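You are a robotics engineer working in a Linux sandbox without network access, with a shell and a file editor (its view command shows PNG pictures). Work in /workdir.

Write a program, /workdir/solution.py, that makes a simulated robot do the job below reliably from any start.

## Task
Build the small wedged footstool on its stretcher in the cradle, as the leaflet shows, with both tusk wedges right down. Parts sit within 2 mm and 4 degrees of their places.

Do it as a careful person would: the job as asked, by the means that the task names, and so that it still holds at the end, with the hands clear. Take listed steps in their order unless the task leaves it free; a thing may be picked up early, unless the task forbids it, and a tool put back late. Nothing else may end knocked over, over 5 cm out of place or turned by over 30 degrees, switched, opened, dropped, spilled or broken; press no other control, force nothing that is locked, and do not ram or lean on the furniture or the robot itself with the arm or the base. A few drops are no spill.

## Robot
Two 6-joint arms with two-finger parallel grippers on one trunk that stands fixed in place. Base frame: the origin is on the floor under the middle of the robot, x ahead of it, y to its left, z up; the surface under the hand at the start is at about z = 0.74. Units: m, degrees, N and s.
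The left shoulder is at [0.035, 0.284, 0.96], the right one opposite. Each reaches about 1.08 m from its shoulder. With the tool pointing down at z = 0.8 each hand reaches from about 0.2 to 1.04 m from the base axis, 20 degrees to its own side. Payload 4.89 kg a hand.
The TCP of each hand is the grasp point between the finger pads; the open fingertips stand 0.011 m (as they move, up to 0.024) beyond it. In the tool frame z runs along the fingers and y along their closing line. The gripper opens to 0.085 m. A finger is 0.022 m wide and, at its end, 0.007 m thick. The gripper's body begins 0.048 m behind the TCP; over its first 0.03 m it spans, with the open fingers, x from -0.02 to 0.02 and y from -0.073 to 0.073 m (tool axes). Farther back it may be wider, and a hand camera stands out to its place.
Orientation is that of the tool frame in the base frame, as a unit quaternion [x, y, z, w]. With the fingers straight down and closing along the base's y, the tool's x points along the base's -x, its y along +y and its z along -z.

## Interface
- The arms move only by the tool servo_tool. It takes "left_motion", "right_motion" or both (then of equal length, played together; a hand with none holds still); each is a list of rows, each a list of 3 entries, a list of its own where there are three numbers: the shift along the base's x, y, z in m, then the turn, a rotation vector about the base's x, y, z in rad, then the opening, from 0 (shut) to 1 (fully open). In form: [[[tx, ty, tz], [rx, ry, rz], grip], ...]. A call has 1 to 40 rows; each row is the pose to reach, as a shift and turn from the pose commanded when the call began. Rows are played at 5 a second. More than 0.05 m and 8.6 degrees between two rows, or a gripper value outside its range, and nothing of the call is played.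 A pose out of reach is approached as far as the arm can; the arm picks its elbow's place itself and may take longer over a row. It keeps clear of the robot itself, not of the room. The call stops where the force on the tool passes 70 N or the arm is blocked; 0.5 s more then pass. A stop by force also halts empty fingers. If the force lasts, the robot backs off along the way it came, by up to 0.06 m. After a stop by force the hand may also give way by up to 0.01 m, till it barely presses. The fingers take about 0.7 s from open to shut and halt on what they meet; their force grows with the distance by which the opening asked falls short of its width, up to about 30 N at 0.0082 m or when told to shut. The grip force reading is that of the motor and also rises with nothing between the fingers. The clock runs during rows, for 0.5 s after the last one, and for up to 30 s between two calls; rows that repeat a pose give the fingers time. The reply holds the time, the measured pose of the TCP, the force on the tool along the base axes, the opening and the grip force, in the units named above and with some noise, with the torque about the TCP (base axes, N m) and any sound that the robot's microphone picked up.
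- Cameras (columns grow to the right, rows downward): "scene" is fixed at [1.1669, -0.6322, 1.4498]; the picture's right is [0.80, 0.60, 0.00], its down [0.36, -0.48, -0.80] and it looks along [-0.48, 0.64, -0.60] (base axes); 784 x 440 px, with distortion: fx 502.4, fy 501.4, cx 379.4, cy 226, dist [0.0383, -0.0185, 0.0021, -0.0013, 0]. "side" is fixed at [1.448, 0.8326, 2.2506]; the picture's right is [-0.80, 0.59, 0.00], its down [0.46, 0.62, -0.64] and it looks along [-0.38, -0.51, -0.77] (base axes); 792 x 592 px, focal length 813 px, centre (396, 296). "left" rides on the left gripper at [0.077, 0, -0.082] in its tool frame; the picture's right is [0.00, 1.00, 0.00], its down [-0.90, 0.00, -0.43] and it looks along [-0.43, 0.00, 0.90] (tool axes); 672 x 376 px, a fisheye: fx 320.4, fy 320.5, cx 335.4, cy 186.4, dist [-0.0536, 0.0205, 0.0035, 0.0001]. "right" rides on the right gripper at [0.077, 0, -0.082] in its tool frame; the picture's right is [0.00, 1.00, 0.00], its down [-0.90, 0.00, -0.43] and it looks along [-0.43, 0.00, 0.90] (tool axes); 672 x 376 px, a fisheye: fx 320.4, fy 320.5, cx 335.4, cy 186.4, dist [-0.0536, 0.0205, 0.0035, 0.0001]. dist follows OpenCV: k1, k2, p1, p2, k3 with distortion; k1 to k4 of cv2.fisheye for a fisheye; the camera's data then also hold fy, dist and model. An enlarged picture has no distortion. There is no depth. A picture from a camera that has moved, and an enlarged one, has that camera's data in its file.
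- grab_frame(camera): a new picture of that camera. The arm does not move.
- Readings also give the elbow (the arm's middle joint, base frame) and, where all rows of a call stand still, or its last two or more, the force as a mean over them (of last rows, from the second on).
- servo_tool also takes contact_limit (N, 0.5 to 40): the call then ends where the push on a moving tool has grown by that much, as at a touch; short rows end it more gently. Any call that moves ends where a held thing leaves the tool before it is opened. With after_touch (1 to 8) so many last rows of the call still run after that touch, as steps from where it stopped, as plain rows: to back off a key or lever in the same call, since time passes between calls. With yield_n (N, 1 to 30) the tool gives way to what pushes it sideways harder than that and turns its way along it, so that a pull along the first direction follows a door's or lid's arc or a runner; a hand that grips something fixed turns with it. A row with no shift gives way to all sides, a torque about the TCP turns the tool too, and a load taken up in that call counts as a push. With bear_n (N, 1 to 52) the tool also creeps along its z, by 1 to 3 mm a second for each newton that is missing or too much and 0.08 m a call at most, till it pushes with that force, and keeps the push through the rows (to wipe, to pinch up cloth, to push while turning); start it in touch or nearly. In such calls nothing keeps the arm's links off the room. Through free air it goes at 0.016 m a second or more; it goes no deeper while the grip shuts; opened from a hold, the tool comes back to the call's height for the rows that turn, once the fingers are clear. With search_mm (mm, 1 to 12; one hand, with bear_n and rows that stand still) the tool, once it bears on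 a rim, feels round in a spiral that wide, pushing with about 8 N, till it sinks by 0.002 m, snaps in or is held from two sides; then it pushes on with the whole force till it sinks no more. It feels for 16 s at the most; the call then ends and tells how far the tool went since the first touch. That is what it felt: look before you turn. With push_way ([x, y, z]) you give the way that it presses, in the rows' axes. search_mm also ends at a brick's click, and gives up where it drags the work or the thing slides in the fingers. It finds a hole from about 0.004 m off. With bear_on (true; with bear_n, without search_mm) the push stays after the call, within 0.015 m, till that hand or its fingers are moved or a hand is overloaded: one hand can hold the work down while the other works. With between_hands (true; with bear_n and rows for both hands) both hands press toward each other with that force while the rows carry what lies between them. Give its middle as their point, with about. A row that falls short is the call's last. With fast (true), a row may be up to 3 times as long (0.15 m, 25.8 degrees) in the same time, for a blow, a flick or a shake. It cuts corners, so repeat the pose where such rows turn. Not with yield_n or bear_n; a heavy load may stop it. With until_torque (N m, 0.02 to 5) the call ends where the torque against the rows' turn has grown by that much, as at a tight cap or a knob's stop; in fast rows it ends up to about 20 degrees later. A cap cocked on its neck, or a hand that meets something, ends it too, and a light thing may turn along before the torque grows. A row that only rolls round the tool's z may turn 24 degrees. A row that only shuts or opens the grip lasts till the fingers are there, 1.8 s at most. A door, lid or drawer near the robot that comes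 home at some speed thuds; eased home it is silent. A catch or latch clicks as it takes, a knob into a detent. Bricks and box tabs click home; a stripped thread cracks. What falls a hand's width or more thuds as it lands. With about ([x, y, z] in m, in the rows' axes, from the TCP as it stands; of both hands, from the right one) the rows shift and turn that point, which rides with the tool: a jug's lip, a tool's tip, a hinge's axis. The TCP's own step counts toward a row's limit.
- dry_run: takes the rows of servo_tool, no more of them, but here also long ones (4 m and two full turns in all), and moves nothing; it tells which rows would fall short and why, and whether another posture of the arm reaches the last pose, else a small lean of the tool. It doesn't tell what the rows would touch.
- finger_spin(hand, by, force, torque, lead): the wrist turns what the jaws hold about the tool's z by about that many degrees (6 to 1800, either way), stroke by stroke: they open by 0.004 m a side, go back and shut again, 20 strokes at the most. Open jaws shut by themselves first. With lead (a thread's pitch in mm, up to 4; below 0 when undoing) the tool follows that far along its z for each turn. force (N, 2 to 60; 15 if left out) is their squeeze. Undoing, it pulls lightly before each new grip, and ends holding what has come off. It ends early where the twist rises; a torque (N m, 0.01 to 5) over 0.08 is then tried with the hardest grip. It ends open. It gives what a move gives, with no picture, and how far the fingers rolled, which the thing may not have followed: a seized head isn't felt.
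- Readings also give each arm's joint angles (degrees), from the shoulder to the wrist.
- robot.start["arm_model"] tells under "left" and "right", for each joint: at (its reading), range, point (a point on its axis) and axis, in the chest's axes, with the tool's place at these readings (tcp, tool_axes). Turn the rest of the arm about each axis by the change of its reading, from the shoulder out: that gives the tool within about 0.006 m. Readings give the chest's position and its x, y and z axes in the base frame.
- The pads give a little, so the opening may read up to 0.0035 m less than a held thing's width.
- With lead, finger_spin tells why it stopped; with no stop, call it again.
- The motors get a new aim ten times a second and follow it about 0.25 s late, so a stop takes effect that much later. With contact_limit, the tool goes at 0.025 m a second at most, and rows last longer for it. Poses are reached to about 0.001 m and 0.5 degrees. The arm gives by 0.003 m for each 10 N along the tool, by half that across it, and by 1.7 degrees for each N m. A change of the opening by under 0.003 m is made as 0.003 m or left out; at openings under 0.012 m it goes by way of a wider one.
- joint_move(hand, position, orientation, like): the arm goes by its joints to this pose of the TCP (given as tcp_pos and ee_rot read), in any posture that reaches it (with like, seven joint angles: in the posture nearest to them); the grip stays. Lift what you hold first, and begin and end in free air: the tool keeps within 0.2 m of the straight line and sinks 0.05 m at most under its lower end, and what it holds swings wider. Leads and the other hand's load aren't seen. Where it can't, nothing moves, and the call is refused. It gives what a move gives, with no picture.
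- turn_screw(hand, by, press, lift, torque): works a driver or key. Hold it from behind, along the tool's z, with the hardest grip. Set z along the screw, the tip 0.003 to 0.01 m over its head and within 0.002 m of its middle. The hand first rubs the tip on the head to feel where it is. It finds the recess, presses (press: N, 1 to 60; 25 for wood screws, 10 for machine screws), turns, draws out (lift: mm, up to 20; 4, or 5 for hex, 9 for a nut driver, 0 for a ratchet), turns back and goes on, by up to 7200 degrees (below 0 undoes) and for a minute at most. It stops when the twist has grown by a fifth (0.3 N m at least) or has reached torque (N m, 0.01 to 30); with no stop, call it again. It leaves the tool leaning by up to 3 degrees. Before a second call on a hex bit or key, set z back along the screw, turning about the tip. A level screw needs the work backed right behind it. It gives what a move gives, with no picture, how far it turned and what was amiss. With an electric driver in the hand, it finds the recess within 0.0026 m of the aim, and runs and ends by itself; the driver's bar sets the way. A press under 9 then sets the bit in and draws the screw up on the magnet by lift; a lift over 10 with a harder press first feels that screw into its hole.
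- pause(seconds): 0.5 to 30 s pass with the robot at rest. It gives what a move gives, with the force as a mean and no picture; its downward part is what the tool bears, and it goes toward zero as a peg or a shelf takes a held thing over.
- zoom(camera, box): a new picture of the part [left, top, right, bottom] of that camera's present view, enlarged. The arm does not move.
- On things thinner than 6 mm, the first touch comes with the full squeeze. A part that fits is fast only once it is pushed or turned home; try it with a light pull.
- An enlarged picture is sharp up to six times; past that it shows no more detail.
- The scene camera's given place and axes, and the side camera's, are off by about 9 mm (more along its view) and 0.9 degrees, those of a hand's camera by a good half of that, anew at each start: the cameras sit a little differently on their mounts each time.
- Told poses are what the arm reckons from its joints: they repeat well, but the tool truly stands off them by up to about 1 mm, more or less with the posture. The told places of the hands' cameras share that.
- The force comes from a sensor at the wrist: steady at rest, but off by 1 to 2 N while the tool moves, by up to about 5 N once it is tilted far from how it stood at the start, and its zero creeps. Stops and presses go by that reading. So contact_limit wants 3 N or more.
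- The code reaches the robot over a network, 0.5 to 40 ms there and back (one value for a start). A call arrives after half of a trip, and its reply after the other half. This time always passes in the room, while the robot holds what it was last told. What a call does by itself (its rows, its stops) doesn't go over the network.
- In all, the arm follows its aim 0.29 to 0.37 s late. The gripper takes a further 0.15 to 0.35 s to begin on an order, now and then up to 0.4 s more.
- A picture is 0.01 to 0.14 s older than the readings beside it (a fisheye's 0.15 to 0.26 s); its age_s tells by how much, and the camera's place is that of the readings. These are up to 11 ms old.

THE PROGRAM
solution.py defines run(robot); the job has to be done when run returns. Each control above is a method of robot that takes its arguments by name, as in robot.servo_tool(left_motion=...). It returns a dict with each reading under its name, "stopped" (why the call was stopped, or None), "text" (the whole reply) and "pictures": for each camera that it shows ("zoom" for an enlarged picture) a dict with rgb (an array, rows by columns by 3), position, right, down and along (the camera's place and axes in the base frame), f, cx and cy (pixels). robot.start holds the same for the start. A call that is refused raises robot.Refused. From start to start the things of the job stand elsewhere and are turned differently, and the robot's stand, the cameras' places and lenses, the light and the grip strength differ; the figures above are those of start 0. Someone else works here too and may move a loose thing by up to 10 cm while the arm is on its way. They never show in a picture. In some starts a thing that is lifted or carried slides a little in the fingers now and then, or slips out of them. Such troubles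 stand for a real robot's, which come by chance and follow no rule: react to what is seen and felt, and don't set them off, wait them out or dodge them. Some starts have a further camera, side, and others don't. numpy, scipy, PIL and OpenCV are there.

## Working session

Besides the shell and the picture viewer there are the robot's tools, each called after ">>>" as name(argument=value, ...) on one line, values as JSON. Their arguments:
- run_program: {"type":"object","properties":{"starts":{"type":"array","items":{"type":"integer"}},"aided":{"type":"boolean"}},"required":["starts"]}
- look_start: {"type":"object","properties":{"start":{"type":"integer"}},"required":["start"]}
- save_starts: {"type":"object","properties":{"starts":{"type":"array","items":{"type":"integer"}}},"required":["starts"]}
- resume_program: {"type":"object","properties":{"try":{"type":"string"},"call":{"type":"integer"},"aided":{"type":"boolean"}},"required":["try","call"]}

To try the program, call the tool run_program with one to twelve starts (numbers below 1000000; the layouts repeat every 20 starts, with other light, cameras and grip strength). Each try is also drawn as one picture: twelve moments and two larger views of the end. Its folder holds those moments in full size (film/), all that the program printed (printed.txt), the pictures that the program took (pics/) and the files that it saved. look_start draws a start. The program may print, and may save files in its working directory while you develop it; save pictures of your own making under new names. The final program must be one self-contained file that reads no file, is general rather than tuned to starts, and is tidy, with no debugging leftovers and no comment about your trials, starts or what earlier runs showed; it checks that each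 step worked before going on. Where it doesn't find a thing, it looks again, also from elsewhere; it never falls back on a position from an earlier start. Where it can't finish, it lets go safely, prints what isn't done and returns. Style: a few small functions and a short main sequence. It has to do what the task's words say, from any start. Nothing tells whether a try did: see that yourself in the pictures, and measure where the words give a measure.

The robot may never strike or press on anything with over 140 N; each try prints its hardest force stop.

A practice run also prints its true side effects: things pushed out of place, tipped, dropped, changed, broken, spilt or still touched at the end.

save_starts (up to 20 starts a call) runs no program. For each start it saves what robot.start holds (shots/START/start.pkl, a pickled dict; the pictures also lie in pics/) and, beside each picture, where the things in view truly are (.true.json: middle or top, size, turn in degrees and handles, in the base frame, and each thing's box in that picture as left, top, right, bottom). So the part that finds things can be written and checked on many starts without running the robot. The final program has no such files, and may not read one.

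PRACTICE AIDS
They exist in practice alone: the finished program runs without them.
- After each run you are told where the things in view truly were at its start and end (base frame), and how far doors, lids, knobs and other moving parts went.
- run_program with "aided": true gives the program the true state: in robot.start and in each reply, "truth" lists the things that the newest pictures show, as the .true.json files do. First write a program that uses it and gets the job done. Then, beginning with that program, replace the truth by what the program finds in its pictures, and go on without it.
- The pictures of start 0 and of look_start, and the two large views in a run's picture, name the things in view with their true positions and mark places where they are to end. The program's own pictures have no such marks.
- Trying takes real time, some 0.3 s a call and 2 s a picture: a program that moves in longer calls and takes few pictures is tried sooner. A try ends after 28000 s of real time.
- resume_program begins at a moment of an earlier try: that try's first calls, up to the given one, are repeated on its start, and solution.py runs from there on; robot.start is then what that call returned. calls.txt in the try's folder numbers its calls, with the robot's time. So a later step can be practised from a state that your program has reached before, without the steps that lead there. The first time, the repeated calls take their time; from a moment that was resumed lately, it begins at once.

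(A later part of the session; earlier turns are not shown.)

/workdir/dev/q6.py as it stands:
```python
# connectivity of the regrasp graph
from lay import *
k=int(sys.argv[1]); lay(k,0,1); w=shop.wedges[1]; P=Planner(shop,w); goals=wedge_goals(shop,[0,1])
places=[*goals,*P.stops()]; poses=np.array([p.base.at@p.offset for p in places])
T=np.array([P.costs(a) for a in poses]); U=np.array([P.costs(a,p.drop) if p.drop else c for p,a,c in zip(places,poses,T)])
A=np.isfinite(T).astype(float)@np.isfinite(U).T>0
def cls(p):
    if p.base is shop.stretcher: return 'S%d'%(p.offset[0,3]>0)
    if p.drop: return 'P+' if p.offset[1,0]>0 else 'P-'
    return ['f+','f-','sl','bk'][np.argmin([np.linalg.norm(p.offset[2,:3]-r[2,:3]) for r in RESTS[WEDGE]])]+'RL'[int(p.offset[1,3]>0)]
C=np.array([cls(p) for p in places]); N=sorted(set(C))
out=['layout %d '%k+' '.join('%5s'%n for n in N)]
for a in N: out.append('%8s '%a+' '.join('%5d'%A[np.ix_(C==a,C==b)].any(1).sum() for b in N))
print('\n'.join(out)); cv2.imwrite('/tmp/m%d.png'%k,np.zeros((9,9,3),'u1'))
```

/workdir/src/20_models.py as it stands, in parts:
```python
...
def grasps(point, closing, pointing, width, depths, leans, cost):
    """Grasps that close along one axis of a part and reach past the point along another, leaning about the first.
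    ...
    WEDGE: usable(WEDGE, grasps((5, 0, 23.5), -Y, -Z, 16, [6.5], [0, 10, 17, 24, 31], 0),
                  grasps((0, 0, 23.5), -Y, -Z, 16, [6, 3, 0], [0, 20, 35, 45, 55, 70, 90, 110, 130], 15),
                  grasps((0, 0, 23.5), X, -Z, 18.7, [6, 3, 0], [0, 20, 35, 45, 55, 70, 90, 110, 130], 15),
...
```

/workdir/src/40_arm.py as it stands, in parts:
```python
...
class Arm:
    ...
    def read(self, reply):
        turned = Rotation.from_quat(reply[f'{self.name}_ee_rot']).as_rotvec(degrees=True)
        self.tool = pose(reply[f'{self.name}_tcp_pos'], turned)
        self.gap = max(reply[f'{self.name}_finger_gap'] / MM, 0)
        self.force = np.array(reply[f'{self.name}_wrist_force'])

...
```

```bash
cd /workdir; cat src/40_arm.py src/50_space.py src/60_find.py
```

```text
# ---------------------------------------------------------------- arms

class Arm:
    """An arm with its gripper and its camera; side is 1 on the left and -1 on the right."""
    UPPER, FORE, OFFSET, WRIST, HAND = 0.425, 0.392, 0.134, 0.1, 0.242
    BERTHS = np.repeat([0.105, 0.095, 0.075, 0.08, 0.08, 0, 0], 8)

    def __init__(self, robot, name, side):
        self.robot, self.name, self.side = robot, name, side
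        self.base = np.add(robot.start['chest position'], robot.start['arm_model'][name]['point'][0])
        self.read(robot.start)
        self.lens = robot.grab_frame(camera=name)['pictures'][name]
        self.mount, self.mount_error = inv(self.tool) @ camera_pose(self.lens), np.zeros(6)
        self.opening = min(self.gap / 85, 1)
        self.rest = pose(self.base + [0.47, 0, 0.14], (0, 180, 0))

    def read(self, reply):
        turned = Rotation.from_quat(reply[f'{self.name}_ee_rot']).as_rotvec(degrees=True)
        self.tool = pose(reply[f'{self.name}_tcp_pos'], turned)
        self.gap = max(reply[f'{self.name}_finger_gap'] / MM, 0)
        self.force = np.array(reply[f'{self.name}_wrist_force'])

    def play(self, steps, **options):
        """Plays one call's rows and tells why it stopped, if it did."""
        rows = [[list(step[:3]), list(step[3:]), self.opening] for step in steps]
        reply = self.robot.servo_tool(**{f'{self.name}_motion': rows}, **options)
        self.read(reply)
        return reply['stopped']

    def move(self, *path, speed=200, touch=None):
        """Goes through the poses at up to this speed (mm/s). Tells whether a touch of so many newtons ended it."""
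        poses = [self.tool]
        for target in path:
            last, (distance, angle) = poses[-1], apart(poses[-1], target)
            count = int(max(distance * 5 / speed, angle / min(8, speed / 10))) + 1
            poses += [nudged(last, step_between(last, target) * (k + 1) / count) for k in range(count)]
        poses += poses[-1:] * 2
        for done in range(0, len(poses) - 1, 22):
            targets = poses[done + 1:done + 23]
            steps = [step_between(poses[done], target) for target in targets]
            stopped = self.play(steps, **({'contact_limit': touch} if touch else {}))
            if stopped and (not touch or 'left the tool' in stopped):
                raise Mishap(stopped)
            if stopped:
                return True
            if apart(self.tool, targets[-1])[0] > 15:
                raise Mishap(f'the {self.name} hand fell short')
        return False

    def grip(self, gap):
        """Drives the fingers to this gap (mm)."""
        if self.opening != min(gap / 85, 1):
            self.opening = min(gap / 85, 1)
            self.play(np.zeros((3, 6)))

    def picture(self, target, radius):
        """An enlarged picture of what lies within this radius (mm) of the target."""
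        ray = apply(inv(self.tool @ self.mount), target)[0]
        extent = np.array(self.lens['rgb'].shape[1::-1])
        middle = [self.lens['cx'], self.lens['cy']] + self.lens['f'] * unit(ray[:2]) * np.arccos(unit(ray)[2])
        middle = np.clip(middle, 60, extent - 60)
        half = np.clip(self.lens['f'] * np.arctan(radius * MM / np.linalg.norm(ray)), 56, 240)
        half = np.minimum(half, np.minimum(middle, extent - middle))
        corners = [int(edge) for edge in (*middle - half, *middle + half)]
        return self.robot.zoom(camera=self.name, box=corners)['pictures']['zoom']

    def wrist_axes(self, places, pointing):
        """For TCPs and the ways that the fingers point: the wrist, the elbow's axis and the middle wrist joint's."""
        wrist = places - self.HAND * pointing
        x, y, _ = (wrist - self.base).T
        heading = np.arctan2(y, x) + self.side * np.arcsin(np.minimum(self.OFFSET / np.hypot(x, y), 1))
        across = np.stack([-np.sin(heading), np.cos(heading), 0 * heading], -1)
        return wrist, across, unit(np.cross(pointing, across))

    def roll(self, tools):
        """The angle (degrees) of the last joint at these poses of the tool."""
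        ahead = self.wrist_axes(tools[:, :3, 3], tools[:, :3, 2])[2]
        return np.degrees(np.arctan2((ahead * tools[:, :3, 1]).sum(1), -(ahead * tools[:, :3, 0]).sum(1)))

    def posture(self, tools):
        """For poses of the tool: points along the arm out to its camera, and what share of its range it needs."""
        wrist, across, ahead = self.wrist_axes(tools[:, :3, 3], tools[:, :3, 2])
        inward = -self.side * self.OFFSET * across
        span = wrist - self.WRIST * ahead - inward - self.base
        length = np.linalg.norm(span, axis=1, keepdims=True)
        along = np.minimum((self.UPPER ** 2 - self.FORE ** 2 + length ** 2) / (2 * length), self.UPPER)
        elbow = self.base + unit(span) * along + np.cross(unit(span), across) * np.sqrt(self.UPPER ** 2 - along ** 2)
        joints = [self.base + inward, elbow + inward, elbow, self.base + span, self.base + span + inward, wrist,
                  tools[:, :3, 3], (tools @ self.mount)[:, :3, 3]]
        links = np.hstack([np.linspace(a, b, 8, axis=1) for a, b in zip(joints, joints[1:])])
        sideways = np.abs((across * tools[:, :3, 2]).sum(1))
        return links, np.max([length[:, 0] / 0.812, np.abs(self.roll(tools)) / 166, sideways / 0.91], axis=0)

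    def way(self, start, target, spacing):
        """Poses in a straight line from start to target, turning the way that the last joint allows."""
        rolls = self.roll(np.array([start, target]))
        distance, angle = apart(start, target)
        count = int(max(distance, 5 * angle, 5 * np.ptp(rolls)) / spacing) + 2
        places, pointing = (np.linspace(start[:3, k], target[:3, k], count) for k in (3, 2))
        pointing, roll = unit(pointing), np.radians(np.linspace(*rolls, count))[:, None]
        ahead = self.wrist_axes(places, pointing)[2]
        x = -np.cos(roll) * ahead - np.sin(roll) * np.cross(pointing, ahead)
        tools = np.tile(np.eye(4), (count, 1, 1))
        tools[:, :3] = np.stack([x, np.cross(pointing, x), pointing, places], -1)
        return tools


# ---------------------------------------------------------------- the workplace

class Relief:
    """A height map of the table and of bodies on it, all grown by a margin (mm)."""

    def __init__(self, jig, bodies, margin):
        self.origin = jig.at[:2, 3] - 0.7
        self.heights = np.full((1400, 1400), jig.at[2, 3] + (margin - 12) * MM, np.float32)
        for body in bodies:
            for corners, planes in zip(body.shape.solids, body.shape.planes):
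                corners, (a, b, c, d) = apply(body.at, corners), (planes @ inv(body.at)).T
                low, high = self.cells(corners.min(0) - margin * MM), self.cells(corners.max(0) + margin * MM) + 1
                x, y = (self.origin[k] + np.arange(low[k], high[k]) * MM for k in (0, 1))
                crossing = (margin * MM - d - a * x[:, None, None] - b * y[:, None]) / (c + 1e-9)
                top, bottom = crossing[..., c > -1e-9].min(2), crossing[..., c < -1e-9].max(2)
                patch = self.heights[low[0]:high[0], low[1]:high[1]]
                patch[:] = np.maximum(patch, np.where(top > bottom, top, 0))

    def cells(self, points):
        return np.clip((points[..., :2] - self.origin) / MM + 0.5, 0, 1399).astype(int)

    def lift(self, poses, cloud):
        """How far a cloud of points has to be raised from each of the poses to be clear."""
        lifts = [np.zeros(0)]
        for done in range(0, len(poses), 100):
            points = apply(poses[done:done + 100], cloud)
            cells = self.cells(points)
            lifts.append((self.heights[cells[..., 0], cells[..., 1]] - points[..., 2]).max(1, initial=0))
        return np.concatenate(lifts)


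class Shop:
    """The arms, and the things where they are thought to be."""

    def __init__(self, robot):
        self.arms = [Arm(robot, 'right', -1), Arm(robot, 'left', 1)]
        self.jig, self.leaflet = Body('jig', JIG, np.eye(4)), Body('leaflet', LEAFLET, LEAFLET_PLACE)
        self.stretcher, self.seat = Body('stretcher', STRETCHER, CRADLE), Body('seat', SEAT, RACKS[SEAT][0])
        self.ends = [Body('end', END, rack) for rack in RACKS[END]]
        self.wedges = [Body('wedge', WEDGE, rack) for rack in RACKS[WEDGE]]
        self.parts = [self.stretcher, *self.ends, self.seat, *self.wedges]
        self.bodies = [self.jig, self.leaflet, *self.parts]
        self.driven, self.centrings = set(), 0

    def standing(self, but=None):
        return [body for body in self.bodies if body is not but and not body.holder]

    def mounted(self, but=()):
        """The stretcher and the parts that are on it."""
        return [part for part in self.parts if part not in but and apart(part.at, self.stretcher.at)[0] < 125]

    def relief(self, margin, but=None):
        return Relief(self.jig, self.standing(but), margin)

    def other(self, arm):
        return self.arms[arm is self.arms[0]]

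    def nearest_arms(self, part):
        return sorted(self.arms, key=lambda arm: -arm.side * part.at[1, 3])

    def allows(self, arm, tools):
        """Which poses of the tool the arm reaches with its links clear of the things and of the other arm, and
        without straying toward whatever stands beside the jig. An empty hand keeps a little of its range in reserve."""
        links, strain = arm.posture(tools)
        other, share = self.other(arm), 1 if any(part.holder is arm for part in self.parts) else 0.992
        things = cKDTree(np.vstack([apply(body.at, body.shape.cloud) for body in self.standing()]))
        limb = cKDTree(other.posture(other.tool[None])[0][0])
        clear = things.query(links, distance_upper_bound=arm.BERTHS.max())[0] >= arm.BERTHS
        clear &= np.isinf(limb.query(links, distance_upper_bound=0.17)[0])
        bound = max(arm.side * self.jig.at[1, 3] + 0.58, arm.side * arm.rest[1, 3] + arm.OFFSET)
        return (strain < share) & (clear & (arm.side * links[..., 1] < bound)).all(1)

    def view(self, arm, target, radius):
        return View(arm, arm.picture(target, radius), self.arms)


def route(shop, arm, start, target, cloud, relief, spacing):
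    """A path that rises just enough for the cloud to clear the relief; None if the arm can't follow it."""
    way = arm.way(start, target, spacing)
    lift = relief.lift(way, cloud)
    needed = np.maximum(way[:, 2, 3], maximum_filter1d((way[:, 2, 3] + lift) * (lift > 0), 3))
    needed = np.minimum(np.maximum.accumulate(needed), np.maximum.accumulate(needed[::-1])[::-1])
    astray, strain = not shop.allows(arm, start[None])[0], arm.posture(start[None])[1][0]
    for extra in (0, 0.03, 0.06, 0.1):
        way[:, 2, 3] = needed + extra
        allowed = np.r_[shop.allows(arm, way[1:-1]), True]
        if allowed[allowed.argmax() if astray else 0:].all() and arm.posture(way)[1].max() < max(strain, 1) + 0.005:
            return list(way)
    return None


def travel(shop, arm, target):
    """Takes an empty hand to the target, well clear of everything, and by way of its rest if need be."""
    if max(apart(arm.tool, target)) < 2:
        return
    cloud = hand_shape(round(arm.gap)).cloud
    for stops in ([arm.tool, target], [arm.tool, arm.rest, target]):
        legs = [first(route(shop, arm, start, end, cloud, shop.relief(margin), margin) for margin in (30, 15, 8))
                for start, end in zip(stops, stops[1:])]
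        if all(legs):
            break
    else:
        raise Mishap(f'there is no free way for the {arm.name} hand')
    arm.move(*sum(legs, []), target)
    if max(apart(arm.tool, target)) > 4 or np.linalg.norm(arm.force) > 12:
        raise Mishap(f'the {arm.name} hand was held up')


def ball_round(points, border):
    """Centre and radius (mm) of a ball that holds the points with this border."""
    centre = (points.min(0) + points.max(0)) / 2
    return centre, np.linalg.norm(points - centre, axis=1).max() / MM + border


def viewpoints(shop, arm, target):
    """Poses of the tool above everything on the table from which its camera has the target in plain sight."""
    leans = [turn(y=-15), turn(), turn(y=22), turn(x=22), turn(x=-22)]
    tools = np.array([turn(z=yaw) @ turn(y=180) @ lean for yaw in range(0, 360, 20) for lean in leans])
    sight = tools[:, :3, :3] @ unit(np.array([-3, 0, 4]))
    offset = tools[:, :3, :3] @ arm.mount[:3, 3]
    height = shop.jig.at[2, 3] + 0.29 + offset[:, 2:] - target[2]
    tools[:, :3, 3] = target + sight * height / sight[:, 2:] - offset
    return tools[shop.allows(arm, tools) & (shop.relief(20).lift(tools, hand_shape(85).cloud) == 0)]


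def look_round(shop, arm, clouds, count, border=25):
    """Pictures of the clouds of points from several sides, chosen so that none of the clouds is hidden, and with
    the hand leaning in different ways."""
    target, radius = ball_round(np.vstack(clouds), border)
    tools = viewpoints(shop, arm, target)
    if not len(tools):
        raise Mishap(f'the {arm.name} hand has nowhere to look from')
    eyes = (tools @ arm.mount)[:, :3, 3]
    points = np.vstack([RNG.choice(cloud, 80) for cloud in clouds])
    hidden = [[body.shape.hides(eye, apply(inv(body.at), points)) for eye in apply(inv(body.at), eyes)]
              for body in shop.standing()]
    merit = np.prod(1.02 - np.any(hidden, axis=0).reshape(-1, len(clouds), 80).mean(2), axis=1)
    views = []
    for _ in range(min(count, len(tools))):
        detour = np.abs(arm.roll(tools) - arm.roll(arm.tool[None]))
        best = np.argmax(merit * RNG.uniform(0.9, 1, len(tools)) / (1 + detour / 200))
        travel(shop, arm, tools[best])
        arm.grip(85)
        views.append(shop.view(arm, target, radius))
        merit *= np.minimum(np.linalg.norm(unit(eyes - target) - unit(eyes[best] - target), axis=1), 0.8) ** 2
        merit *= np.linalg.norm(tools[:, 2, :3] - tools[best, 2, :3], axis=1) + 0.1
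    return views


# ---------------------------------------------------------------- finding things

SIDES_UP = np.array([turn(), turn(x=180), turn(x=90), turn(x=-90), turn(y=90), turn(y=-90)])
JOSTLED = leeway(5, 5, 3, 2, 2, 3)
STILL = leeway(1, 1, 0.5, 0.3, 0.3, 0.5)


@contextmanager
def riding(parts, base):
    """Keeps the parts in their places on the base while that is located anew."""
    places = [inv(base.at) @ part.at for part in parts]
    try:
        yield
    finally:
        for part, place in zip(parts, places):
            part.at = base.at @ place


def reconcile(shop, views, bodies, arms=()):
    """Fits the bodies all at once; with the arms' cameras among them, they may all have to shift together."""
    play, reaches = (STILL * [10, 10, 20, 1, 1, 1], (3, 2, 1.5, 1, 0.8)) if arms else (STILL, (1.5, 0.8))
    fit(views, {**dict.fromkeys(bodies, play), **dict.fromkeys(arms, MOUNT_PLAY)}, shop.bodies, reaches)
    for body in bodies:
        body.settle()


def overview(shop):
    """Finds the jig and the leaflet roughly, in wide pictures from high above."""
    views = []
    for arm in shop.arms:
        for ahead, yaw in ((150, 12), (230, 40)):
            above = shift(ahead, -150 * arm.side, 30) @ arm.rest @ turn(z=yaw * arm.side)
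            arm.move(scattered(above, leeway(15, 15, 0, 0, 0, 4), 1)[0])
            views.append(shop.view(arm, apply(arm.tool @ arm.mount, Z)[0], 1000))
        arm.move(arm.rest)
    guesses = nudged(shift(800, 0, 752), RNG.uniform(-1, 1, (30000, 6)) * leeway(250, 300, 20, 0, 0, 180))
    shop.jig.at = sift(rating(views, shop.jig), guesses, leeway(15, 15, 6, 0, 0, 2.5), 25)[0]
    guesses = scattered(shop.jig.at @ LEAFLET_PLACE, leeway(60, 80, 0, 0, 0, 12), 10000)
    shop.leaflet.at = sift(rating(views, shop.leaflet), guesses, leeway(10, 10, 0, 0, 0, 2), 20)[0]
    return views


def find_jig(shop):
    """Finds the jig, the leaflet and how the cameras sit; gives close pictures of both halves of the jig."""
    with riding(shop.parts, shop.jig):
        wide, views = overview(shop), []
    for arm in shop.arms:
        half = np.array(box(120, (40 * arm.side, 360 * arm.side), (40,))) * MM
        views += look_round(shop, arm, [apply(shop.jig.at, half)], 4)
        travel(shop, arm, arm.rest)
    with riding(shop.parts, shop.jig):
        calibrate(wide + views, shop.jig)
    track(wide + views, shop.leaflet, shop.bodies, leeway(10, 10, 10, 0.01, 0.01, 2))
    return views


def follow(shop, views, parts, least):
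    """Tracks the parts, and tells those with less than this support, the most doubtful first. A stretcher that is
    wedged fast stays between its ends, however well the seat hides it."""
    supports = {part: track(views, part, shop.bodies, JOSTLED) for part in parts}
    if len(shop.driven) == 2:
        supports.pop(shop.stretcher, None)
    return [part for part in sorted(supports, key=supports.get) if supports[part] < least]


def survey(shop):
    """Finds everything: each part where it was last, at first in its rack, or else wherever it has got to."""
    views, free = find_jig(shop), [part for part in shop.parts if part not in shop.driven]
    with riding(shop.driven, shop.stretcher):
        missing = follow(shop, views, free, SURE)
        reconcile(shop, views, [shop.jig] + [part for part in free if part not in missing], shop.arms)
        if any(support([view for view in views if view.arm is arm], shop.jig, shop.bodies) < SEEN for arm in shop.arms):
            raise Mishap('the jig was not made out')
        for part in missing:
            last = part.at
            search(shop, views, part)
            seek(shop, part, part.at, last)


def fallen_poses(shop, shape, near, spread, count=50000):
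    """Random poses in which the shape lies or leans on the jig, spread (m) round a pose."""
    poses = SIDES_UP[RNG.integers(len(SIDES_UP), size=count)]
    tipped = RNG.random((count, 1)) < 0.5
    poses = nudged(poses, RNG.uniform(-1, 1, (count, 6)) * np.eye(6)[RNG.integers(3, 5, count)] * tipped)
    poses = nudged(poses, RNG.uniform(-np.pi, np.pi, (count, 1)) * np.eye(6)[5])
    poses[:, :2, 3] = near[:2, 3] + RNG.normal(size=(count, 2)) * spread
    propped = RNG.exponential(0.03, count) * (RNG.random(count) < 0.4)
    poses[:, 2, 3] = shop.jig.at[2, 3] + propped - apply(poses, shape.corners)[..., 2].min(1)
    return poses


def likely_poses(shop, views, part, poses):
    """The few different poses to which these lead in the pictures: near the jig, and off the leaflet's drawings."""
    rate, paper, likely = rating(views, part), Relief(shop.jig, [shop.leaflet], 0), []

    def merit(tried, reach):
        remote = (np.abs(apply(inv(shop.jig.at), tried[:, :3, 3])[:, :2]) > [0.25, 0.55]).any(1)
        return rate(tried, reach) - 100 * paper.lift(tried, part.shape.corners) - 10 * remote

    for at in sift(merit, poses, leeway(8, 8, 5, 8, 8, 10), 12):
        if all(max(apart(at, part.shape.like(other, at))) > 6 for other in likely):
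            likely.append(at)
    return likely[:6] + [likely[0] @ turn(z=180)]


def search(shop, views, part):
    """Looks for the part among the edges that nothing else explains, in its usual places and ever farther from
    where it was last; tells whether it was found."""
    last, others = part.at, shop.standing(but=part)
    for view in views:
        view.map_edges(others)
    guesses = [last] + [shop.jig.at @ rack for rack in RACKS[part.shape]]
    guesses += [shop.stretcher.at @ home @ shift(z=z) for home in HOMES.get(part.shape, []) for z in (0, 4, 18)]
    for spread in (0.04, 0.08, 0.14, 0.22):
        guesses += likely_poses(shop, views, part, fallen_poses(shop, part.shape, last, spread))
        vacant = [at for at in guesses if all(apart(at, body.at)[0] > 12 for body in others)]
        confirmed = best_fit(views, part, others, vacant, leeway(3, 3, 3, 5, 5, 5))
        if confirmed > SURE:
            break
        guesses = [part.at]
    if confirmed < SEEN:
        part.at = last
    return confirmed >= SEEN


def seek(shop, part, *poses):
    """Finds a part from close by that is somewhere near one of the poses, however it lies."""
    for at in poses:
        part.at = at
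        arm = shop.nearest_arms(part)[0]
        travel(shop, shop.other(arm), shop.other(arm).rest)
        views = look_round(shop, arm, [apply(at, part.shape.edges)], 3, border=60)
        travel(shop, arm, arm.rest)
        if search(shop, views, part):
            part.at = part.shape.like(part.at, shop.jig.at @ RACKS[part.shape][0])
            return
    raise Mishap(f'the {part.name} was not found')


def inspect(shop, arm, parts, count=3):
    """Looks closely at the parts and notes where they are; what else is on the stretcher is taken to go with it."""
    travel(shop, shop.other(arm), shop.other(arm).rest)
    views = look_round(shop, arm, [apply(part.at, part.shape.edges) for part in parts], count)
    with riding(shop.mounted(but=parts), shop.stretcher):
        missing = follow(shop, views, parts, SEEN)
        if missing:
            raise Mishap(f'the {missing[0].name} is not where it should be')
        reconcile(shop, views, parts)
```

```bash
cd /workdir; cat src/70_handle.py src/80_job.py
```

```text
# ---------------------------------------------------------------- handling

Goal = namedtuple('Goal', 'base offset drop slant', defaults=(0, 0))
Plan = namedtuple('Plan', 'cost part arm grasp goal')
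STAND_OFF = shift(z=-60)
IN_HAND, SLIPPED = leeway(6, 0.3, 6, 0.5, 6, 0.5), leeway(14, 0.3, 14, 0.5, 12, 0.5)
FINGERS_DOWN = shift(z=fingertip(0)) @ turn(x=180)
STAGE, STOP_COST, SLANT = 18, 150, 0.055


class Planner:
    """Chooses arm and grasp for taking a part to a goal: a pose on a base, above which it may be let go by
    the goal's drop (mm)."""

    def __init__(self, shop, part):
        self.shop, self.part, self.others = shop, part, shop.standing(but=part)
        self.holds = list(product(shop.arms, GRASPS[part.shape]))
        self.tight, self.roomy = shop.relief(1, but=part), shop.relief(6, but=part)

    def costs(self, at, drop=0):
        """What each arm and grasp costs with the part at this pose; infinite where it can't be held so."""
        costs = np.full(len(self.holds), np.inf)
        for arm in self.shop.arms:
            chosen = np.flatnonzero([owner is arm and (at @ grasp.at)[2, 2] < -0.45 for owner, grasp in self.holds])
            tools = at @ np.reshape([self.holds[i][1].at for i in chosen], (-1, 4, 4))
            reached = self.shop.allows(arm, np.vstack([tools, tools @ STAND_OFF])).reshape(2, -1).all(0)
            for i, tool, strain in zip(chosen[reached], tools[reached], arm.posture(tools[reached])[1]):
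                grasp = self.holds[i][1]
                short = self.shortfall(tool, grasp.width) / MM
                if short <= drop:
                    costs[i] = grasp.cost / 2 + 60 * (1 + tool[2, 2]) + 30 * strain + 2 * short
        return costs

    def shortfall(self, tool, width):
        """How far above this pose the hand has to stay when it comes, shuts on this width, opens and leaves."""
        shut, opened = (hand_shape(round(width) + slack).cloud for slack in (0, SLACK))
        return max(self.tight.lift(tool[None], np.vstack([shut, opened]))[0],
                   self.roomy.lift(np.array([tool, tool @ STAND_OFF]), opened[opened[:, 2] < -0.04]).max())

    def cheapest(self, origin, goals):
        """The cheapest plan for going straight from this pose to one of the goals; later tries vary the choice."""
        start, plans = self.costs(origin), []
        for goal in goals:
            at = goal.base.at @ goal.offset
            distance, angle = apart(origin, at)
            costs = start + self.costs(at, goal.drop) + distance / 20 + angle / 10
            costs += RNG.uniform(0, 3 * min(self.part.tries, 7), len(costs))
            plans += [Plan(cost, self.part, *hold, goal) for cost, hold in zip(costs, self.holds) if cost < np.inf]
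        for plan in sorted(plans, key=lambda plan: plan.cost)[:20]:
            tools = (at @ plan.grasp.at for at in (origin, plan.goal.base.at @ plan.goal.offset))
            if self.carrying(plan.arm, plan.grasp, *tools):
                return plan
        return None

    def carrying(self, arm, grasp, start, target):
        """A low path for the hand with the part in it, ending just above the target, and with room below the part
        if the arm's reach allows."""
        held = apply(inv(grasp.at), self.part.shape.cloud)
        clouds = (np.vstack([hand_shape(round(grasp.width)).cloud, held, held - room * MM * target[2, :3]])
                  for room in (10, 0))
        return first(route(self.shop, arm, start, target, cloud, self.roomy, 8) for cloud in clouds)

    def stops(self):
        """Where the part can be left to be taken anew: on free stretches of the jig, and a wedge in a free pocket
        of its holder. They stay the same for several tries."""
        jig, shape, crowded = self.shop.jig, self.part.shape, self.shop.relief(12, but=self.part)
        grid = np.array(list(product(range(-130, 111, 20), range(-360, 361, 20))))
        spots, chance = np.array([shift(x, y) for x, y in grid]), np.random.default_rng(self.part.tries // 6)
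        for side, yaw in product(RESTS[shape], np.arange(0, 360, 22.5)):
            offsets = spots @ shape.resting(turn(z=yaw) @ side)
            free = crowded.lift(jig.at @ shift(z=13) @ offsets, shape.edges) == 0
            free &= (np.abs(apply(offsets, shape.corners)[..., :2]) < [0.185, 0.44]).all((1, 2))
            for *middle, radius in CLEARINGS:
                remoteness = np.linalg.norm(grid[free] - middle - radius * chance.uniform(-1, 1, 2), axis=1)
                yield from (Goal(jig, offset) for offset in offsets[free][np.argsort(remoteness)[:1]])
        for pocket, way in product(RACKS[WEDGE], (turn(), shift(-1.5) @ turn(z=180))):
            if shape is WEDGE and all(apart(body.at, jig.at @ pocket)[0] > 20 for body in self.others):
                yield Goal(jig, pocket @ way @ shift(z=1), 20, SLANT)

    def plan(self, goals):
        """The next move toward one of the goals: straight there, or the first of a chain with few stops, at each
        of which the part can be taken anew in many ways."""
        direct, start = self.cheapest(self.part.at, goals), self.costs(self.part.at)
        if direct or np.isinf(start).all():
            return direct
        places = [*goals, *self.stops()]
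        poses = np.array([place.base.at @ place.offset for place in places] + [self.part.at])
        taking = np.array([self.costs(at) for at in poses])
        putting = [self.costs(poses[i], place.drop) if place.drop else taking[i] for i, place in enumerate(places)]
        choice = np.exp(-taking / 20) @ np.exp(-np.array([*putting, start]) / 20).T
        spans = np.linalg.norm(poses[:, None, :3, 3] - poses[:, :3, 3], axis=2) / MM
        legs = np.where(choice > 0, STOP_COST - 20 * np.log(choice + 1e-30) + spans / 10, np.inf)
        for _ in range(60):
            costs, onward, _ = dijkstra(legs.T, indices=range(len(goals)), return_predecessors=True, min_only=True)
            here, chain = -1, []
            while onward[here] >= 0 and all(chain):
                chain.append(self.cheapest(poses[here], [places[onward[here]]]))
                leg, here = (here, onward[here]), onward[here]
            if all(chain):
                return chain and chain[0]._replace(cost=costs[-1])
            legs[leg] = np.inf
        return None

    def has_room(self, poses, cloud, margin):
        """Whether a cloud at these poses keeps so far (mm) from the other things; it may pass under them."""
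        points = np.vstack(apply(np.array(poses), cloud))
        return all(body.depth(points) < -margin * MM for body in self.others)

    def ways_out(self):
        """The level shifts, each in stages, for which the part has room; first those to where it can be taken and
        lies most open."""
        ways = [np.array([pose(turn(z=yaw)[:3, 0] * stage * MM) for stage in range(0, length + 1, 10)])
                for yaw in range(0, 360, 15) for length in (30, 60, 100)]
        edges = self.part.shape.edges
        ways = [way for way in ways if self.has_room(shift(z=2) @ way[1:] @ self.part.at, edges, -1.5)]
        ends = np.reshape([way[-1] @ self.part.at for way in ways], (-1, 4, 4))
        hindrance = sum(self.shop.relief(margin, but=self.part).lift(ends, edges) for margin in (15, 30, 45, 60))
        hindrance += 10 * np.maximum(np.abs((inv(self.shop.jig.at) @ ends)[:, :2, 3]) - [0.125, 0.38], 0).sum(1)
        hindrance += [at[0, 3] / 2 + 3 * np.isinf(self.costs(at)).all() + RNG.uniform(0, 0.05) for at in ends]
        return [ways[i] for i in np.argsort(hindrance)]

    def pinches(self):
        """Grasps, set askew at random, that still get a fair bite of the part; the squarest and deepest first."""
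        at, shape, found = self.part.at, self.part.shape, []
        ground = apply(at, shape.corners)[:, 2].min() + 2 * MM
        for grasp in (grasp for grasp in GRASPS[shape] if (at @ grasp.at)[2, 2] < -0.3):
            tip = shift(z=fingertip(grasp.width))
            corners = np.vstack([hand_shape(round(grasp.width) + slack).corners for slack in (0, WIDE_SLACK)])
            tools = scattered(at @ grasp.at @ tip, leeway(4, 1.5, 0, 17, 17, 20), 150) @ inv(tip)
            tools[:, 2, 3] += np.maximum(ground - apply(tools, corners)[..., 2].min(1), 0)
            for tool in tools[tools[:, 2, 2] < -0.45]:
                x, y, z = apply(inv(tool @ tip) @ at, shape.cloud).T / MM
                bite = min(np.max(-z[(np.abs(x) < 7) & (side * y > 0.3 * grasp.width)], initial=0) for side in (1, -1))
                askew = np.degrees(np.arccos(tool[:3, 1] @ (at @ grasp.at)[:3, 1]))
                if bite > 3 and askew < 40:
                    found.append(Grasp(inv(at) @ tool, grasp.width, askew + 30 * tool[2, 2] - 3 * min(bite, 8)))
        return sorted(found, key=lambda pinch: pinch.cost)

    def passes(self, arm, tools, gap):
        """Whether the hand, opened so far, has room at these poses and to come and go along its fingers."""
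        hand, poses = hand_shape(gap).cloud, np.vstack([tools @ shift(z=-back) for back in (0, 15, 35, 60)])
        return (self.has_room(tools, hand[::9], 1) and not self.roomy.lift(tools @ STAND_OFF, hand).any()
                and self.has_room(poses, hand, 1) and self.has_room(poses, hand[hand[:, 2] < -0.04], 5)
                and self.shop.allows(arm, poses).all())

    def hauls(self):
        """Arms, with openings and paths, that can draw the part along the ground toward the open."""
        pinches, ways = self.pinches(), self.ways_out()
        for choice, pinch, arm in product((ways[:6], ways[6:20]), pinches, self.shop.nearest_arms(self.part)):
            gap, tool = round(pinch.width) + WIDE_SLACK, self.part.at @ pinch.at
            if self.passes(arm, tool[None], gap) and self.part.depth(apply(tool, hand_shape(gap).cloud)) < -MM:
                yield from ((arm, gap, way @ tool) for way in choice if self.passes(arm, way @ tool, gap))


CLEARINGS = [(-130, -130, 30), (-130, 130, 30), (-30, -200, 50), (-50, 180, 50), (-40, -280, 80), (-40, 280, 80)]
RESTS = {END: [turn(), turn(y=90), turn(y=-90)], SEAT: [turn(), turn(x=180)], STRETCHER: SIDES_UP[:4],
         WEDGE: [turn(x=85), turn(x=-85), turn(y=80), turn(y=-90)]}


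def glance(shop, arms, shape, *poses):
    """Pictures, from where these hands are, that take in the shape at these poses."""
    return [shop.view(arm, *ball_round(np.vstack(apply(np.array(poses), shape.corners)), 20)) for arm in arms]


def shut_on(arm, part, tool):
    """Goes in along the fingers and shuts them. They first feel a little deeper, so that they don't scrape on what
    is under the part."""
    arm.move(tool @ shift(z=-45), tool @ shift(z=1.5), speed=25, touch=5)
    if apart(arm.tool, tool)[0] > 3:
        arm.move(tool @ STAND_OFF, speed=40)
        raise Mishap(f'the fingers met something before they were round the {part.name}')
    arm.move(arm.tool @ shift(z=-1.5))
    arm.grip(0)


def take(shop, arm, part, grasp):
    """Takes hold of the part, once a last look has shown it to be still there."""
    travel(shop, arm, part.at @ grasp.at @ STAND_OFF)
    if best_fit(glance(shop, [arm], part.shape, part.at), part, shop.bodies, [part.at], STILL / 3) < SEEN:
        raise Mishap(f'the {part.name} has moved')
    arm.grip(grasp.width + SLACK)
    shut_on(arm, part, part.at @ grasp.at)
    if abs(arm.gap - grasp.width + 1) > 3:
        arm.grip(arm.gap + SLACK)
        raise Mishap(f'the fingers did not shut squarely on the {part.name}')
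    held = inv(arm.tool) @ part.at
    part.at, part.holder = nudged(held, step_between(held, inv(grasp.at)) * [0, 1, 0, 1, 0, 1]), arm


def release(arm, part):
    """Opens the hand a little and draws it back."""
    part.at, part.holder = arm.tool @ part.at, None
    arm.grip(arm.gap + SLACK)
    arm.move(arm.tool @ shift(z=-40), speed=50)


def sight(shop, views, part):
    """Notes how the part lies in the hand; which way round a wedge is may show only now that its blade is bare."""
    confirmed = track(views, part, shop.bodies, IN_HAND)
    if confirmed < SURE + 0.05:
        confirmed = track(views, part, shop.bodies, SLIPPED)
    if confirmed < SEEN:
        raise Mishap(f'the {part.name} is not in the hand as it should be')
    held = part.at
    if part.shape is WEDGE and best_fit(views, part, shop.bodies, [held @ turn(z=180)], IN_HAND / 3) < confirmed + 0.1:
        part.at = held


def aim(shop, arm, part, goal):
    """Sights the held part, and tells where the same pictures show its goal. It takes two to range a wedge."""
    cameras = shop.arms if part.shape is WEDGE else [arm]
    views = glance(shop, cameras, part.shape, arm.tool @ part.at, goal.base.at @ goal.offset)
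    sight(shop, views, part)
    before = goal.base.at
    fit(views, {part: IN_HAND / 3, goal.base: leeway(0.5, 0.5, 0.2, 0.01, 0.01, 0.1)}, shop.bodies)
    seen, goal.base.at = goal.base.at, before
    return seen @ goal.offset


def carry(shop, planner, arm, part, place):
    """Takes the held part to just above the place, by feel and in stages, with a look at it after each stage or
    touch; tells if it got there."""
    touches = 0
    for _ in range(20):
        path = planner.carrying(arm, Grasp(inv(part.at), arm.gap, 0), arm.tool, place @ inv(part.at))
        if not path or touches > 4:
            break
        if arm.move(*path[:STAGE], speed=45, touch=4):
            touches += 1
        elif len(path) <= STAGE:
            return True
        sight(shop, glance(shop, [arm], part.shape, arm.tool @ part.at), part)
    return False


def set_down(shop, planner, arm, part, goal):
    """Lowers the held part onto its goal by feel, a little to one side if it lands too high; tells if it is down."""
    for attempt in range(6):
        if not carry(shop, planner, arm, part, goal.base.at @ goal.offset):
            break
        place = scattered(aim(shop, arm, part, goal), leeway(1, 1, 0, 0, 0, 0) * attempt / 3, 1)[0]
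        target, rise = place @ inv(part.at), Z + place[:3, 0] * goal.slant
        above = pose(rise * (arm.tool[2, 3] - target[2, 3])) @ target
        target = pose(rise * min(planner.shortfall(target, arm.gap), goal.drop * MM)) @ target
        arm.move(above, above, shift(z=0 if goal.drop else -6) @ target, speed=12, touch=6 + attempt)
        if arm.tool[2, 3] - target[2, 3] < 5 * MM:
            return True
    return False


def drag(shop, planner, part):
    """Draws a part that lies under or too near something to be lifted toward the open."""
    part.tries += 1
    haul = first(planner.hauls())
    if not haul:
        raise Mishap(f'the {part.name} cannot be reached where it lies')
    arm, gap, tools = haul
    arm.grip(gap)
    travel(shop, arm, tools[0] @ STAND_OFF)
    shut_on(arm, part, tools[0])
    start = arm.tool
    with suppress(Mishap):
        arm.move(*shift(z=1.5) @ tools @ inv(tools[0]) @ start, speed=20, touch=10)
    drawn = arm.tool @ inv(start) @ part.at
    arm.grip(gap)
    arm.move(arm.tool @ STAND_OFF, speed=40)
    seek(shop, part, drawn, part.at)


def detour(shop, part, place):
    """Poses by which the part keeps low and over open ground on its way to a tenon: an end turns abreast of its
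    place, and a wedge comes from beyond the tenon, round the near side of the stool if need be."""
    (x, here), (_, there) = (inv(shop.jig.at) @ np.array([part.at, place]))[:, :2, 3] / MM
    side, corners = np.sign(there), []
    if apart(place, shop.stretcher.at)[0] < 155 and apart(place, part.at)[0] > 80:
        if part.shape is END:
            corners = [(at, x, there + 5 * side) for at in (part.at, place)]
        elif part.shape is WEDGE and here * there < 0:
            corners = [(part.at, -125, y * side) for y in (-165, 165)]
        elif part.shape is WEDGE:
            corners = [(part.at, -40, 180 * side)]
    poses = [shop.jig.at @ shift(*spot) @ part.shape.resting(inv(shop.jig.at) @ at) for at, *spot in corners]
    return [at for at in poses if shop.relief(0, but=part).lift(at[None], part.shape.edges)[0] < 2 * MM]


def bring(shop, parts, goals):
    """Makes the next move that takes one of the parts toward one of the goals; puts it back if it won't go."""
    for arm in shop.arms:
        travel(shop, arm, arm.rest)
    planners = {part: Planner(shop, part) for part in parts}
    plans = [plan for plan in (planner.plan(goals) for planner in planners.values()) if plan]
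    if not plans:
        return drag(shop, planners[parts[0]], parts[0])
    _, part, arm, grasp, goal = min(plans, key=lambda plan: plan.cost)
    part.tries += 1
    if goal.base is shop.stretcher:
        inspect(shop, arm, shop.mounted(but=shop.wedges), 2)
    inspect(shop, arm, [part], 2)
    planner, origin = Planner(shop, part), Goal(shop.jig, inv(shop.jig.at) @ part.at)
    corners = detour(shop, part, goal.base.at @ goal.offset)
    take(shop, arm, part, grasp)
    for corner in corners:
        carry(shop, planner, arm, part, corner)
    if not set_down(shop, planner, arm, part, goal):
        set_down(shop, planner, arm, part, origin)
        raise Mishap(f'the {part.name} does not go to its place')
    release(arm, part)
    part.at = goal.base.at @ goal.offset
    inspect(shop, arm, shop.mounted(but=set(shop.wedges) - {part}) if goal.base is shop.stretcher else [part])


# ---------------------------------------------------------------- the job

MOST_STEPS = 120
SITTING = {END: [2.2, 3, 3, 3.5], WEDGE: [3, 3, 1.8, 4], SEAT: [3, 3, 1.8, 3.5]}


def misfit(part, place):
    """How far the part is from this pose: along the pose's axes (mm), and turned (degrees)."""
    at = part.shape.like(part.at, place)
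    return np.r_[np.abs((inv(place) @ at)[:3, 3]) / MM, apart(place, at)[1]]


def sits(part, place):
    return (misfit(part, place) < SITTING[part.shape]).all()


def drift(shop):
    """How far (mm) the stretcher has slid to the left in its cradle."""
    return (inv(shop.jig.at @ CRADLE) @ shop.stretcher.at)[0, 3] / MM


def back_stretcher(shop, arm, tenon):
    """Sets shut fingertips where this tenon's tip belongs, so that the stretcher can't slide that way. The second
    move there makes up for what the arm gives if it has to push."""
    cradle = shop.jig.at @ CRADLE
    tip, fingers = cradle @ tenon @ shift(128, 0, -5), turn(y=12) @ shift(11.9, 0, -3) @ FINGERS_DOWN
    arm.grip(0)
    travel(shop, arm, tip @ shift(8 + apart(cradle, shop.stretcher.at)[0]) @ fingers)
    if not arm.move(tip @ fingers, speed=15, touch=12):
        arm.move(tip @ fingers, speed=15, touch=6)
    if (inv(cradle @ tenon) @ shop.stretcher.at)[0, 3] > MM:
        with riding(shop.mounted(but=[shop.stretcher]), shop.stretcher):
            shop.stretcher.at = cradle


def centre(shop, side):
    """Pushes a stool that has slid to this side back to the middle of the cradle."""
    arm = shop.arms[side]
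    shop.centrings += 1
    travel(shop, shop.other(arm), shop.other(arm).rest)
    back_stretcher(shop, arm, TENONS[side])
    arm.move(arm.tool @ shift(x=12), speed=25)
    inspect(shop, arm, shop.mounted(but=shop.wedges))


def slide_on(shop, end, side):
    """Slides an end that stands before its tenon up to the shoulder, while the other hand backs the stretcher."""
    arm, helper = shop.arms[side], shop.arms[1 - side]
    inspect(shop, arm, [end, shop.stretcher], 2)
    end.at = END.like(end.at, shop.stretcher.at @ TENONS[side])
    above_shoulder = grasps((0, 0, 45), X, -Z, 18, [15], [0], 0)
    take(shop, arm, end, min(above_shoulder, key=lambda grasp: (end.at @ grasp.at)[0, 0]))
    back_stretcher(shop, helper, TENONS[1 - side])
    height = (arm.tool @ end.at)[2, 3] + 0.8 * MM
    for attempt in range(5):
        axis = aim(shop, arm, end, Goal(shop.stretcher, HOMES[END][side])) @ shift(y=RNG.normal() * attempt / 3)
        start, home = (axis @ pose(X * (inv(axis) @ at)[0, 3]) @ turn(y=0.6)
                       for at in (arm.tool @ end.at, shop.jig.at @ CRADLE @ HOMES[END][side] @ shift(-2.5)))
        start[2, 3] = home[2, 3] = height
        arm.move(start @ inv(end.at), speed=15, touch=9)
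        arm.move(home @ inv(end.at), speed=12, touch=9 + 3 * attempt)
        if apart(arm.tool @ end.at, home)[0] < 7:
            break
        arm.move(start @ inv(end.at), speed=25, touch=9)
    end.at, shop.stretcher.at = end.at @ shift(2), shop.jig.at @ CRADLE
    release(arm, end)
    helper.move(helper.tool @ shift(x=8), speed=25)
    inspect(shop, arm, shop.mounted(but=shop.wedges))


def drive_wedge(shop, wedge, side):
    """Presses a wedge that is in its slot right down, with shut fingers; if it won't go, looks whether it is
    the wrong way round."""
    arm, home = shop.arms[side], shop.stretcher.at @ HOMES[WEDGE][side]
    top = home @ shift(5, 0, 33.5) @ FINGERS_DOWN
    travel(shop, shop.other(arm), shop.other(arm).rest)
    arm.grip(0)
    travel(shop, arm, shift(z=misfit(wedge, home)[2] + 10) @ top)
    down = arm.move(shift(z=-7) @ top, speed=10, touch=10) and arm.tool[2, 3] - top[2, 3] < 2 * MM
    if down:
        wedge.at = home
    arm.move(shift(z=15) @ arm.tool, speed=40)
    inspect(shop, arm, shop.mounted(but=set(shop.wedges) - {wedge}))
    if down and sits(wedge, shop.stretcher.at @ HOMES[WEDGE][side]):
        shop.driven.add(wedge)
    else:
        seek(shop, wedge, wedge.at @ turn(z=180))


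def end_goals(shop, sides):
    """Where an end is stood before it is slid on: in line with a free tenon, just off its tip."""
    return [Goal(shop.jig, CRADLE @ shift(np.clip(drift(shop), -30, 30)) @ HOMES[END][side] @ shift(63) @ symmetry)
            for side in sides for symmetry in END.symmetries]


def wedge_goals(shop, sides):
    """Where a wedge is let go before it is driven down: with its blade in a free slot."""
    return [Goal(shop.stretcher, HOMES[WEDGE][side] @ shift(1, 0, 1), 36, SLANT) for side in sides]


def pair_step(shop, parts, started, goals, finish):
    """The next step for a pair of like parts; one that is within the started misfit of a home only wants finishing."""
    homes = [shop.stretcher.at @ home for home in HOMES[parts[0].shape]]
    sides = {part: side for part in parts for side in (0, 1) if (misfit(part, homes[side]) < started).all()}
    loose = [part for part in parts if part not in sides]
    stray = [part for part in loose if all(misfit(part, shop.jig.at @ rack).max() > 15 for rack in RACKS[part.shape])]
    unfinished = [part for part, side in sides.items()
                  if not sits(part, homes[side]) or part in shop.wedges and part not in shop.driven]
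    if unfinished and not stray:
        part = max(unfinished, key=lambda part: misfit(part, homes[sides[part]]).max())
        return partial(finish, shop, part, sides[part])
    return loose and partial(bring, shop, stray or loose, goals(shop, {0, 1} - set(sides.values())))


def single_step(shop, part, base, offset):
    return partial(bring, shop, [part], [Goal(base, offset @ symmetry) for symmetry in part.shape.symmetries])


def open_steps(shop):
    """What is still to be done, in the leaflet's order, each with the call that does it next."""
    cradled = (misfit(shop.stretcher, shop.jig.at @ CRADLE) < [30, 3, 10, 12]).all()
    seated = sits(shop.seat, shop.stretcher.at @ HOMES[SEAT][0])
    centred = abs(drift(shop)) < 1 + 0.4 * shop.centrings
    steps = {'the stretcher': not cradled and single_step(shop, shop.stretcher, shop.jig, CRADLE),
             'the ends': pair_step(shop, shop.ends, [90, 8, 4, 8], end_goals, slide_on),
             'the wedges': pair_step(shop, shop.wedges, [8, 4, 38, 20], wedge_goals, drive_wedge),
             'the seat': not seated and single_step(shop, shop.seat, shop.stretcher, HOMES[SEAT][0]),
             'the centring': not centred and partial(centre, shop, int(drift(shop) > 0))}
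    return {name: step for name, step in steps.items() if step}


def next_step(shop):
    """The first of the open steps; but a seat that is in the way of earlier ones goes back to its rack."""
    steps = open_steps(shop)
    if set(steps) - {'the seat', 'the centring'} and apart(shop.seat.at, shop.stretcher.at)[0] < 260:
        return single_step(shop, shop.seat, shop.jig, RACKS[SEAT][0])
    return next(iter(steps.values()), None)


def stand_clear(shop):
    """Sets down whatever is held, and takes both hands up and away."""
    for part in shop.parts:
        arm = part.holder
        if arm and arm.gap > 5:
            arm.move(shift(z=-200) @ arm.tool, speed=20, touch=4)
            release(arm, part)
        elif arm:
            part.at, part.holder = arm.tool @ part.at, None
            arm.move(shift(z=60) @ arm.tool, speed=40)
    for arm in shop.arms:
        travel(shop, arm, arm.rest)
        arm.grip(85)


def build(shop, budget):
    """Takes stock, and does step after step, each checked by a look, till none is left."""
    stand_clear(shop)
    survey(shop)
    for _ in islice(budget, 20):
        step = next_step(shop)
        if not step:
            return stand_clear(shop)
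        step()
    raise Mishap('the work makes no headway')


def run(robot):
    shop, budget = Shop(robot), iter(range(MOST_STEPS))
    for _ in budget:
        try:
            build(shop, budget)
            return print('The footstool is built.')
        except (Mishap, robot.Refused) as mishap:
            print(f'Mishap: {mishap}')
    with suppress(Mishap, robot.Refused):
        stand_clear(shop)
    print('Not done:', ', '.join(open_steps(shop)) or 'the last check')
```

```bash
cd /workdir; cp -r src tmp/src_031; sed -i 's/w=shop.wedges\[1\]/w=shop.wedges[int(sys.argv[2])]/' dev/q6.py; cd dev; echo BEFORE; time ./two.sh q6.py 4 1 0; cd ..; python - <<'E'
p='/workdir/src/20_models.py'
s=open(p).read()
s=s.replace("grasps((0, 0, 23.5), -Y, -Z, 16, [6, 3, 0], [0, 20, 35, 45, 55, 70, 90, 110, 130], 15)","grasps((0, 0, 23.5), -Y, -Z, 16, [6, 3, 0], [0, 20, 27, 35, 45, 55, 70, 90, 110, 130], 15)")
open(p,'w').write(s)
E
dev/build.sh dev/rec.py dev/trace.py; cd dev; echo AFTER; ./two.sh q6.py 4 1 0;  ./two.sh q6.py 4 1 1
```

```text
BEFORE
layout 4    P+    P-    S0    S1   bkL   bkR   f+L   f+R   f-L   f-R   slL   slR
      P+     1     1     1     1     0     0     1     1     0     0     0     0
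      P-     1     1     1     0     0     1     0     0     1     1     0     0
      S0     0     1     1     0     0     1     0     0     0     0     0     0
      S1     0     0     0     1     1     0     0     0     0     0     0     0
     bkL     0     0     0     6    47    41     0     0     0     0     0     0
     bkR     0     1     9     0    43    47     0     0     0     0     0     0
     f+L     1     0     0     0     0     0    41    41     0     0     0     0
     f+R    14     0     0     6     0     0    42    44     0     0     0     0
     f-L     0     1     5     0     0     0     0     0    42    41     0     0
     f-R     0    14     0     0     0     0     0     0    39    41     0     0
     slL     0     0     0     0     0     0     0     0     0     0    39    30
     slR     0     0     0     0     0     0     0     0     0     0    29    42
layout 1    P+    P-    S0    S1   bkL   bkR   f+L   f+R   f-L   f-R   slL   slR
      P+     1     1     1     1     0     0     1     1     0     0     0     1
      P-     1     1     1     1     0     1     0     0     1     1     0     0
      S0     1     1     1     0     0     1     0     0     0     0     0     0
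      S1     0     0     0     1     1     0     0     0     0     0     0     0
     bkL     0     0     0     6    47    45     0     0     0     0     0     0
     bkR     0     2    14     0    45    47     0     0     0     0     0     0
     f+L     1     0     0     0     0     0    43    43     0     0     0     0
     f+R    16     0     0     6     0     0    43    44     0     0     0     0
     f-L     0     1     5     0     0     0     0     0    44    42     0     0
     f-R     0    16     0     0     0     0     0     0    41    42     0     0
     slL     0     0     0     0     0     0     0     0     0     0    40    37
     slR     7     0     0     0     0     0     0     0     0     0    37    44
1504 solution.py
AFTER
layout 4    P+    P-    S0    S1   bkL   bkR   f+L   f+R   f-L   f-R   slL   slR
      P+     1     1     1     1     0     0     1     1     0     0     0     0
      P-     1     1     1     0     0     1     0     0     1     1     0     0
      S0     0     1     1     0     0     1     0     0     0     0     0     0
      S1     0     0     0     1     1     0     0     0     0     0     0     0
     bkL     0     0     0     6    47    41     0     0     0     0     0     0
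     bkR     0     1     9     0    43    47     0     0     0     0     0     0
     f+L     1     0     0     0     0     0    41    41     0     0     0     0
     f+R    14     0     0     6     0     0    42    44     0     0     0     0
     f-L     0     1     5     0     0     0     0     0    42    41     0     0
     f-R     0    14     0     0     0     0     0     0    39    41     0     0
     slL     0     0     0     0     0     0     0     0     0     0    39    30
     slR     0     0     0     0     0     0     0     0     0     0    29    42
layout 1    P+    P-    S0    S1   bkL   bkR   f+L   f+R   f-L   f-R   slL   slR
      P+     1     1     1     1     0     0     1     1     0     0     0     1
      P-     1     1     1     1     0     1     0     0     1     1     0     1
      S0     1     1     1     0     0     1     0     0     0     0     0     0
      S1     0     0     0     1     1     0     0     0     0     0     0     0
     bkL     0     0     0     6    47    45     0     0     0     0     0     0
     bkR     0     2    14     0    45    47     0     0     0     0     0     0
     f+L     1     0     0     0     0     0    43    43     0     0     0     0
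     f+R    16     0     0     6     0     0    43    44     0     0     0     0
     f-L     0     1     5     0     0     0     0     0    44    42     0     0
     f-R     0    16     0     0     0     0     0     0    41    42     0     0
     slL     0     0     0     0     0     0     0     0     0     0    40    37
     slR     7     1     0     0     0     0     0     0     0     0    37    44
layout 4    P+    P-    S0    S1   bkL   bkR   f+L   f+R   f-L   f-R   slL   slR
      P+     1     0     1     1     0     0     0     1     0     0     0     1
      P-     0     1     1     0     0     1     0     0     0     1     0     0
      S0     0     1     1     0     0     1     0     0     0     0     0     0
      S1     0     0     0     1     1     0     0     0     0     0     0     0
     bkL     0     0     0     6    47    41     0     0     0     0     0     0
     bkR     0     6     9     0    44    48     0     0     0     0     0     0
     f+L     0     0     0     0     0     0    41    41     0     0     0     0
     f+R    10     0     0     6     0     0    43    44     0     0     0     0
     f-L     0     0     5     0     0     0     0     0    42    41     0     0
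     f-R     0    10     0     0     0     0     0     0    39    41     0     0
     slL     0     0     0     0     0     0     0     0     0     0    39    30
     slR    10     0     0     0     0     0     0     0     0     0    30    42
layout 1    P+    P-    S0    S1   bkL   bkR   f+L   f+R   f-L   f-R   slL   slR
      P+     1     1     1     1     0     0     0     1     0     0     0     1
      P-     1     1     1     0     0     1     0     0     0     1     0     0
      S0     1     1     1     0     0     1     0     0     0     0     0     0
      S1     0     0     0     1     1     0     0     0     0     0     0     0
     bkL     0     0     0     6    47    45     0     0     0     0     0     0
     bkR     0    14    14     0    46    48     0     0     0     0     0     0
     f+L     0     0     0     0     0     0    43    43     0     0     0     0
     f+R    11     0     0     6     0     0    43    44     0     0     0     0
     f-L     0     0     5     0     0     0     0     0    44    42     0     0
     f-R     0    12     0     0     0     0     0     0    41    42     0     0
     slL     0     0     0     0     0     0     0     0     0     0    40    37
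     slR    14     0     0     0     0     0     0     0     0     0    38    44
real	0m29.582s
user	0m54.793s
sys	0m0.253s
```

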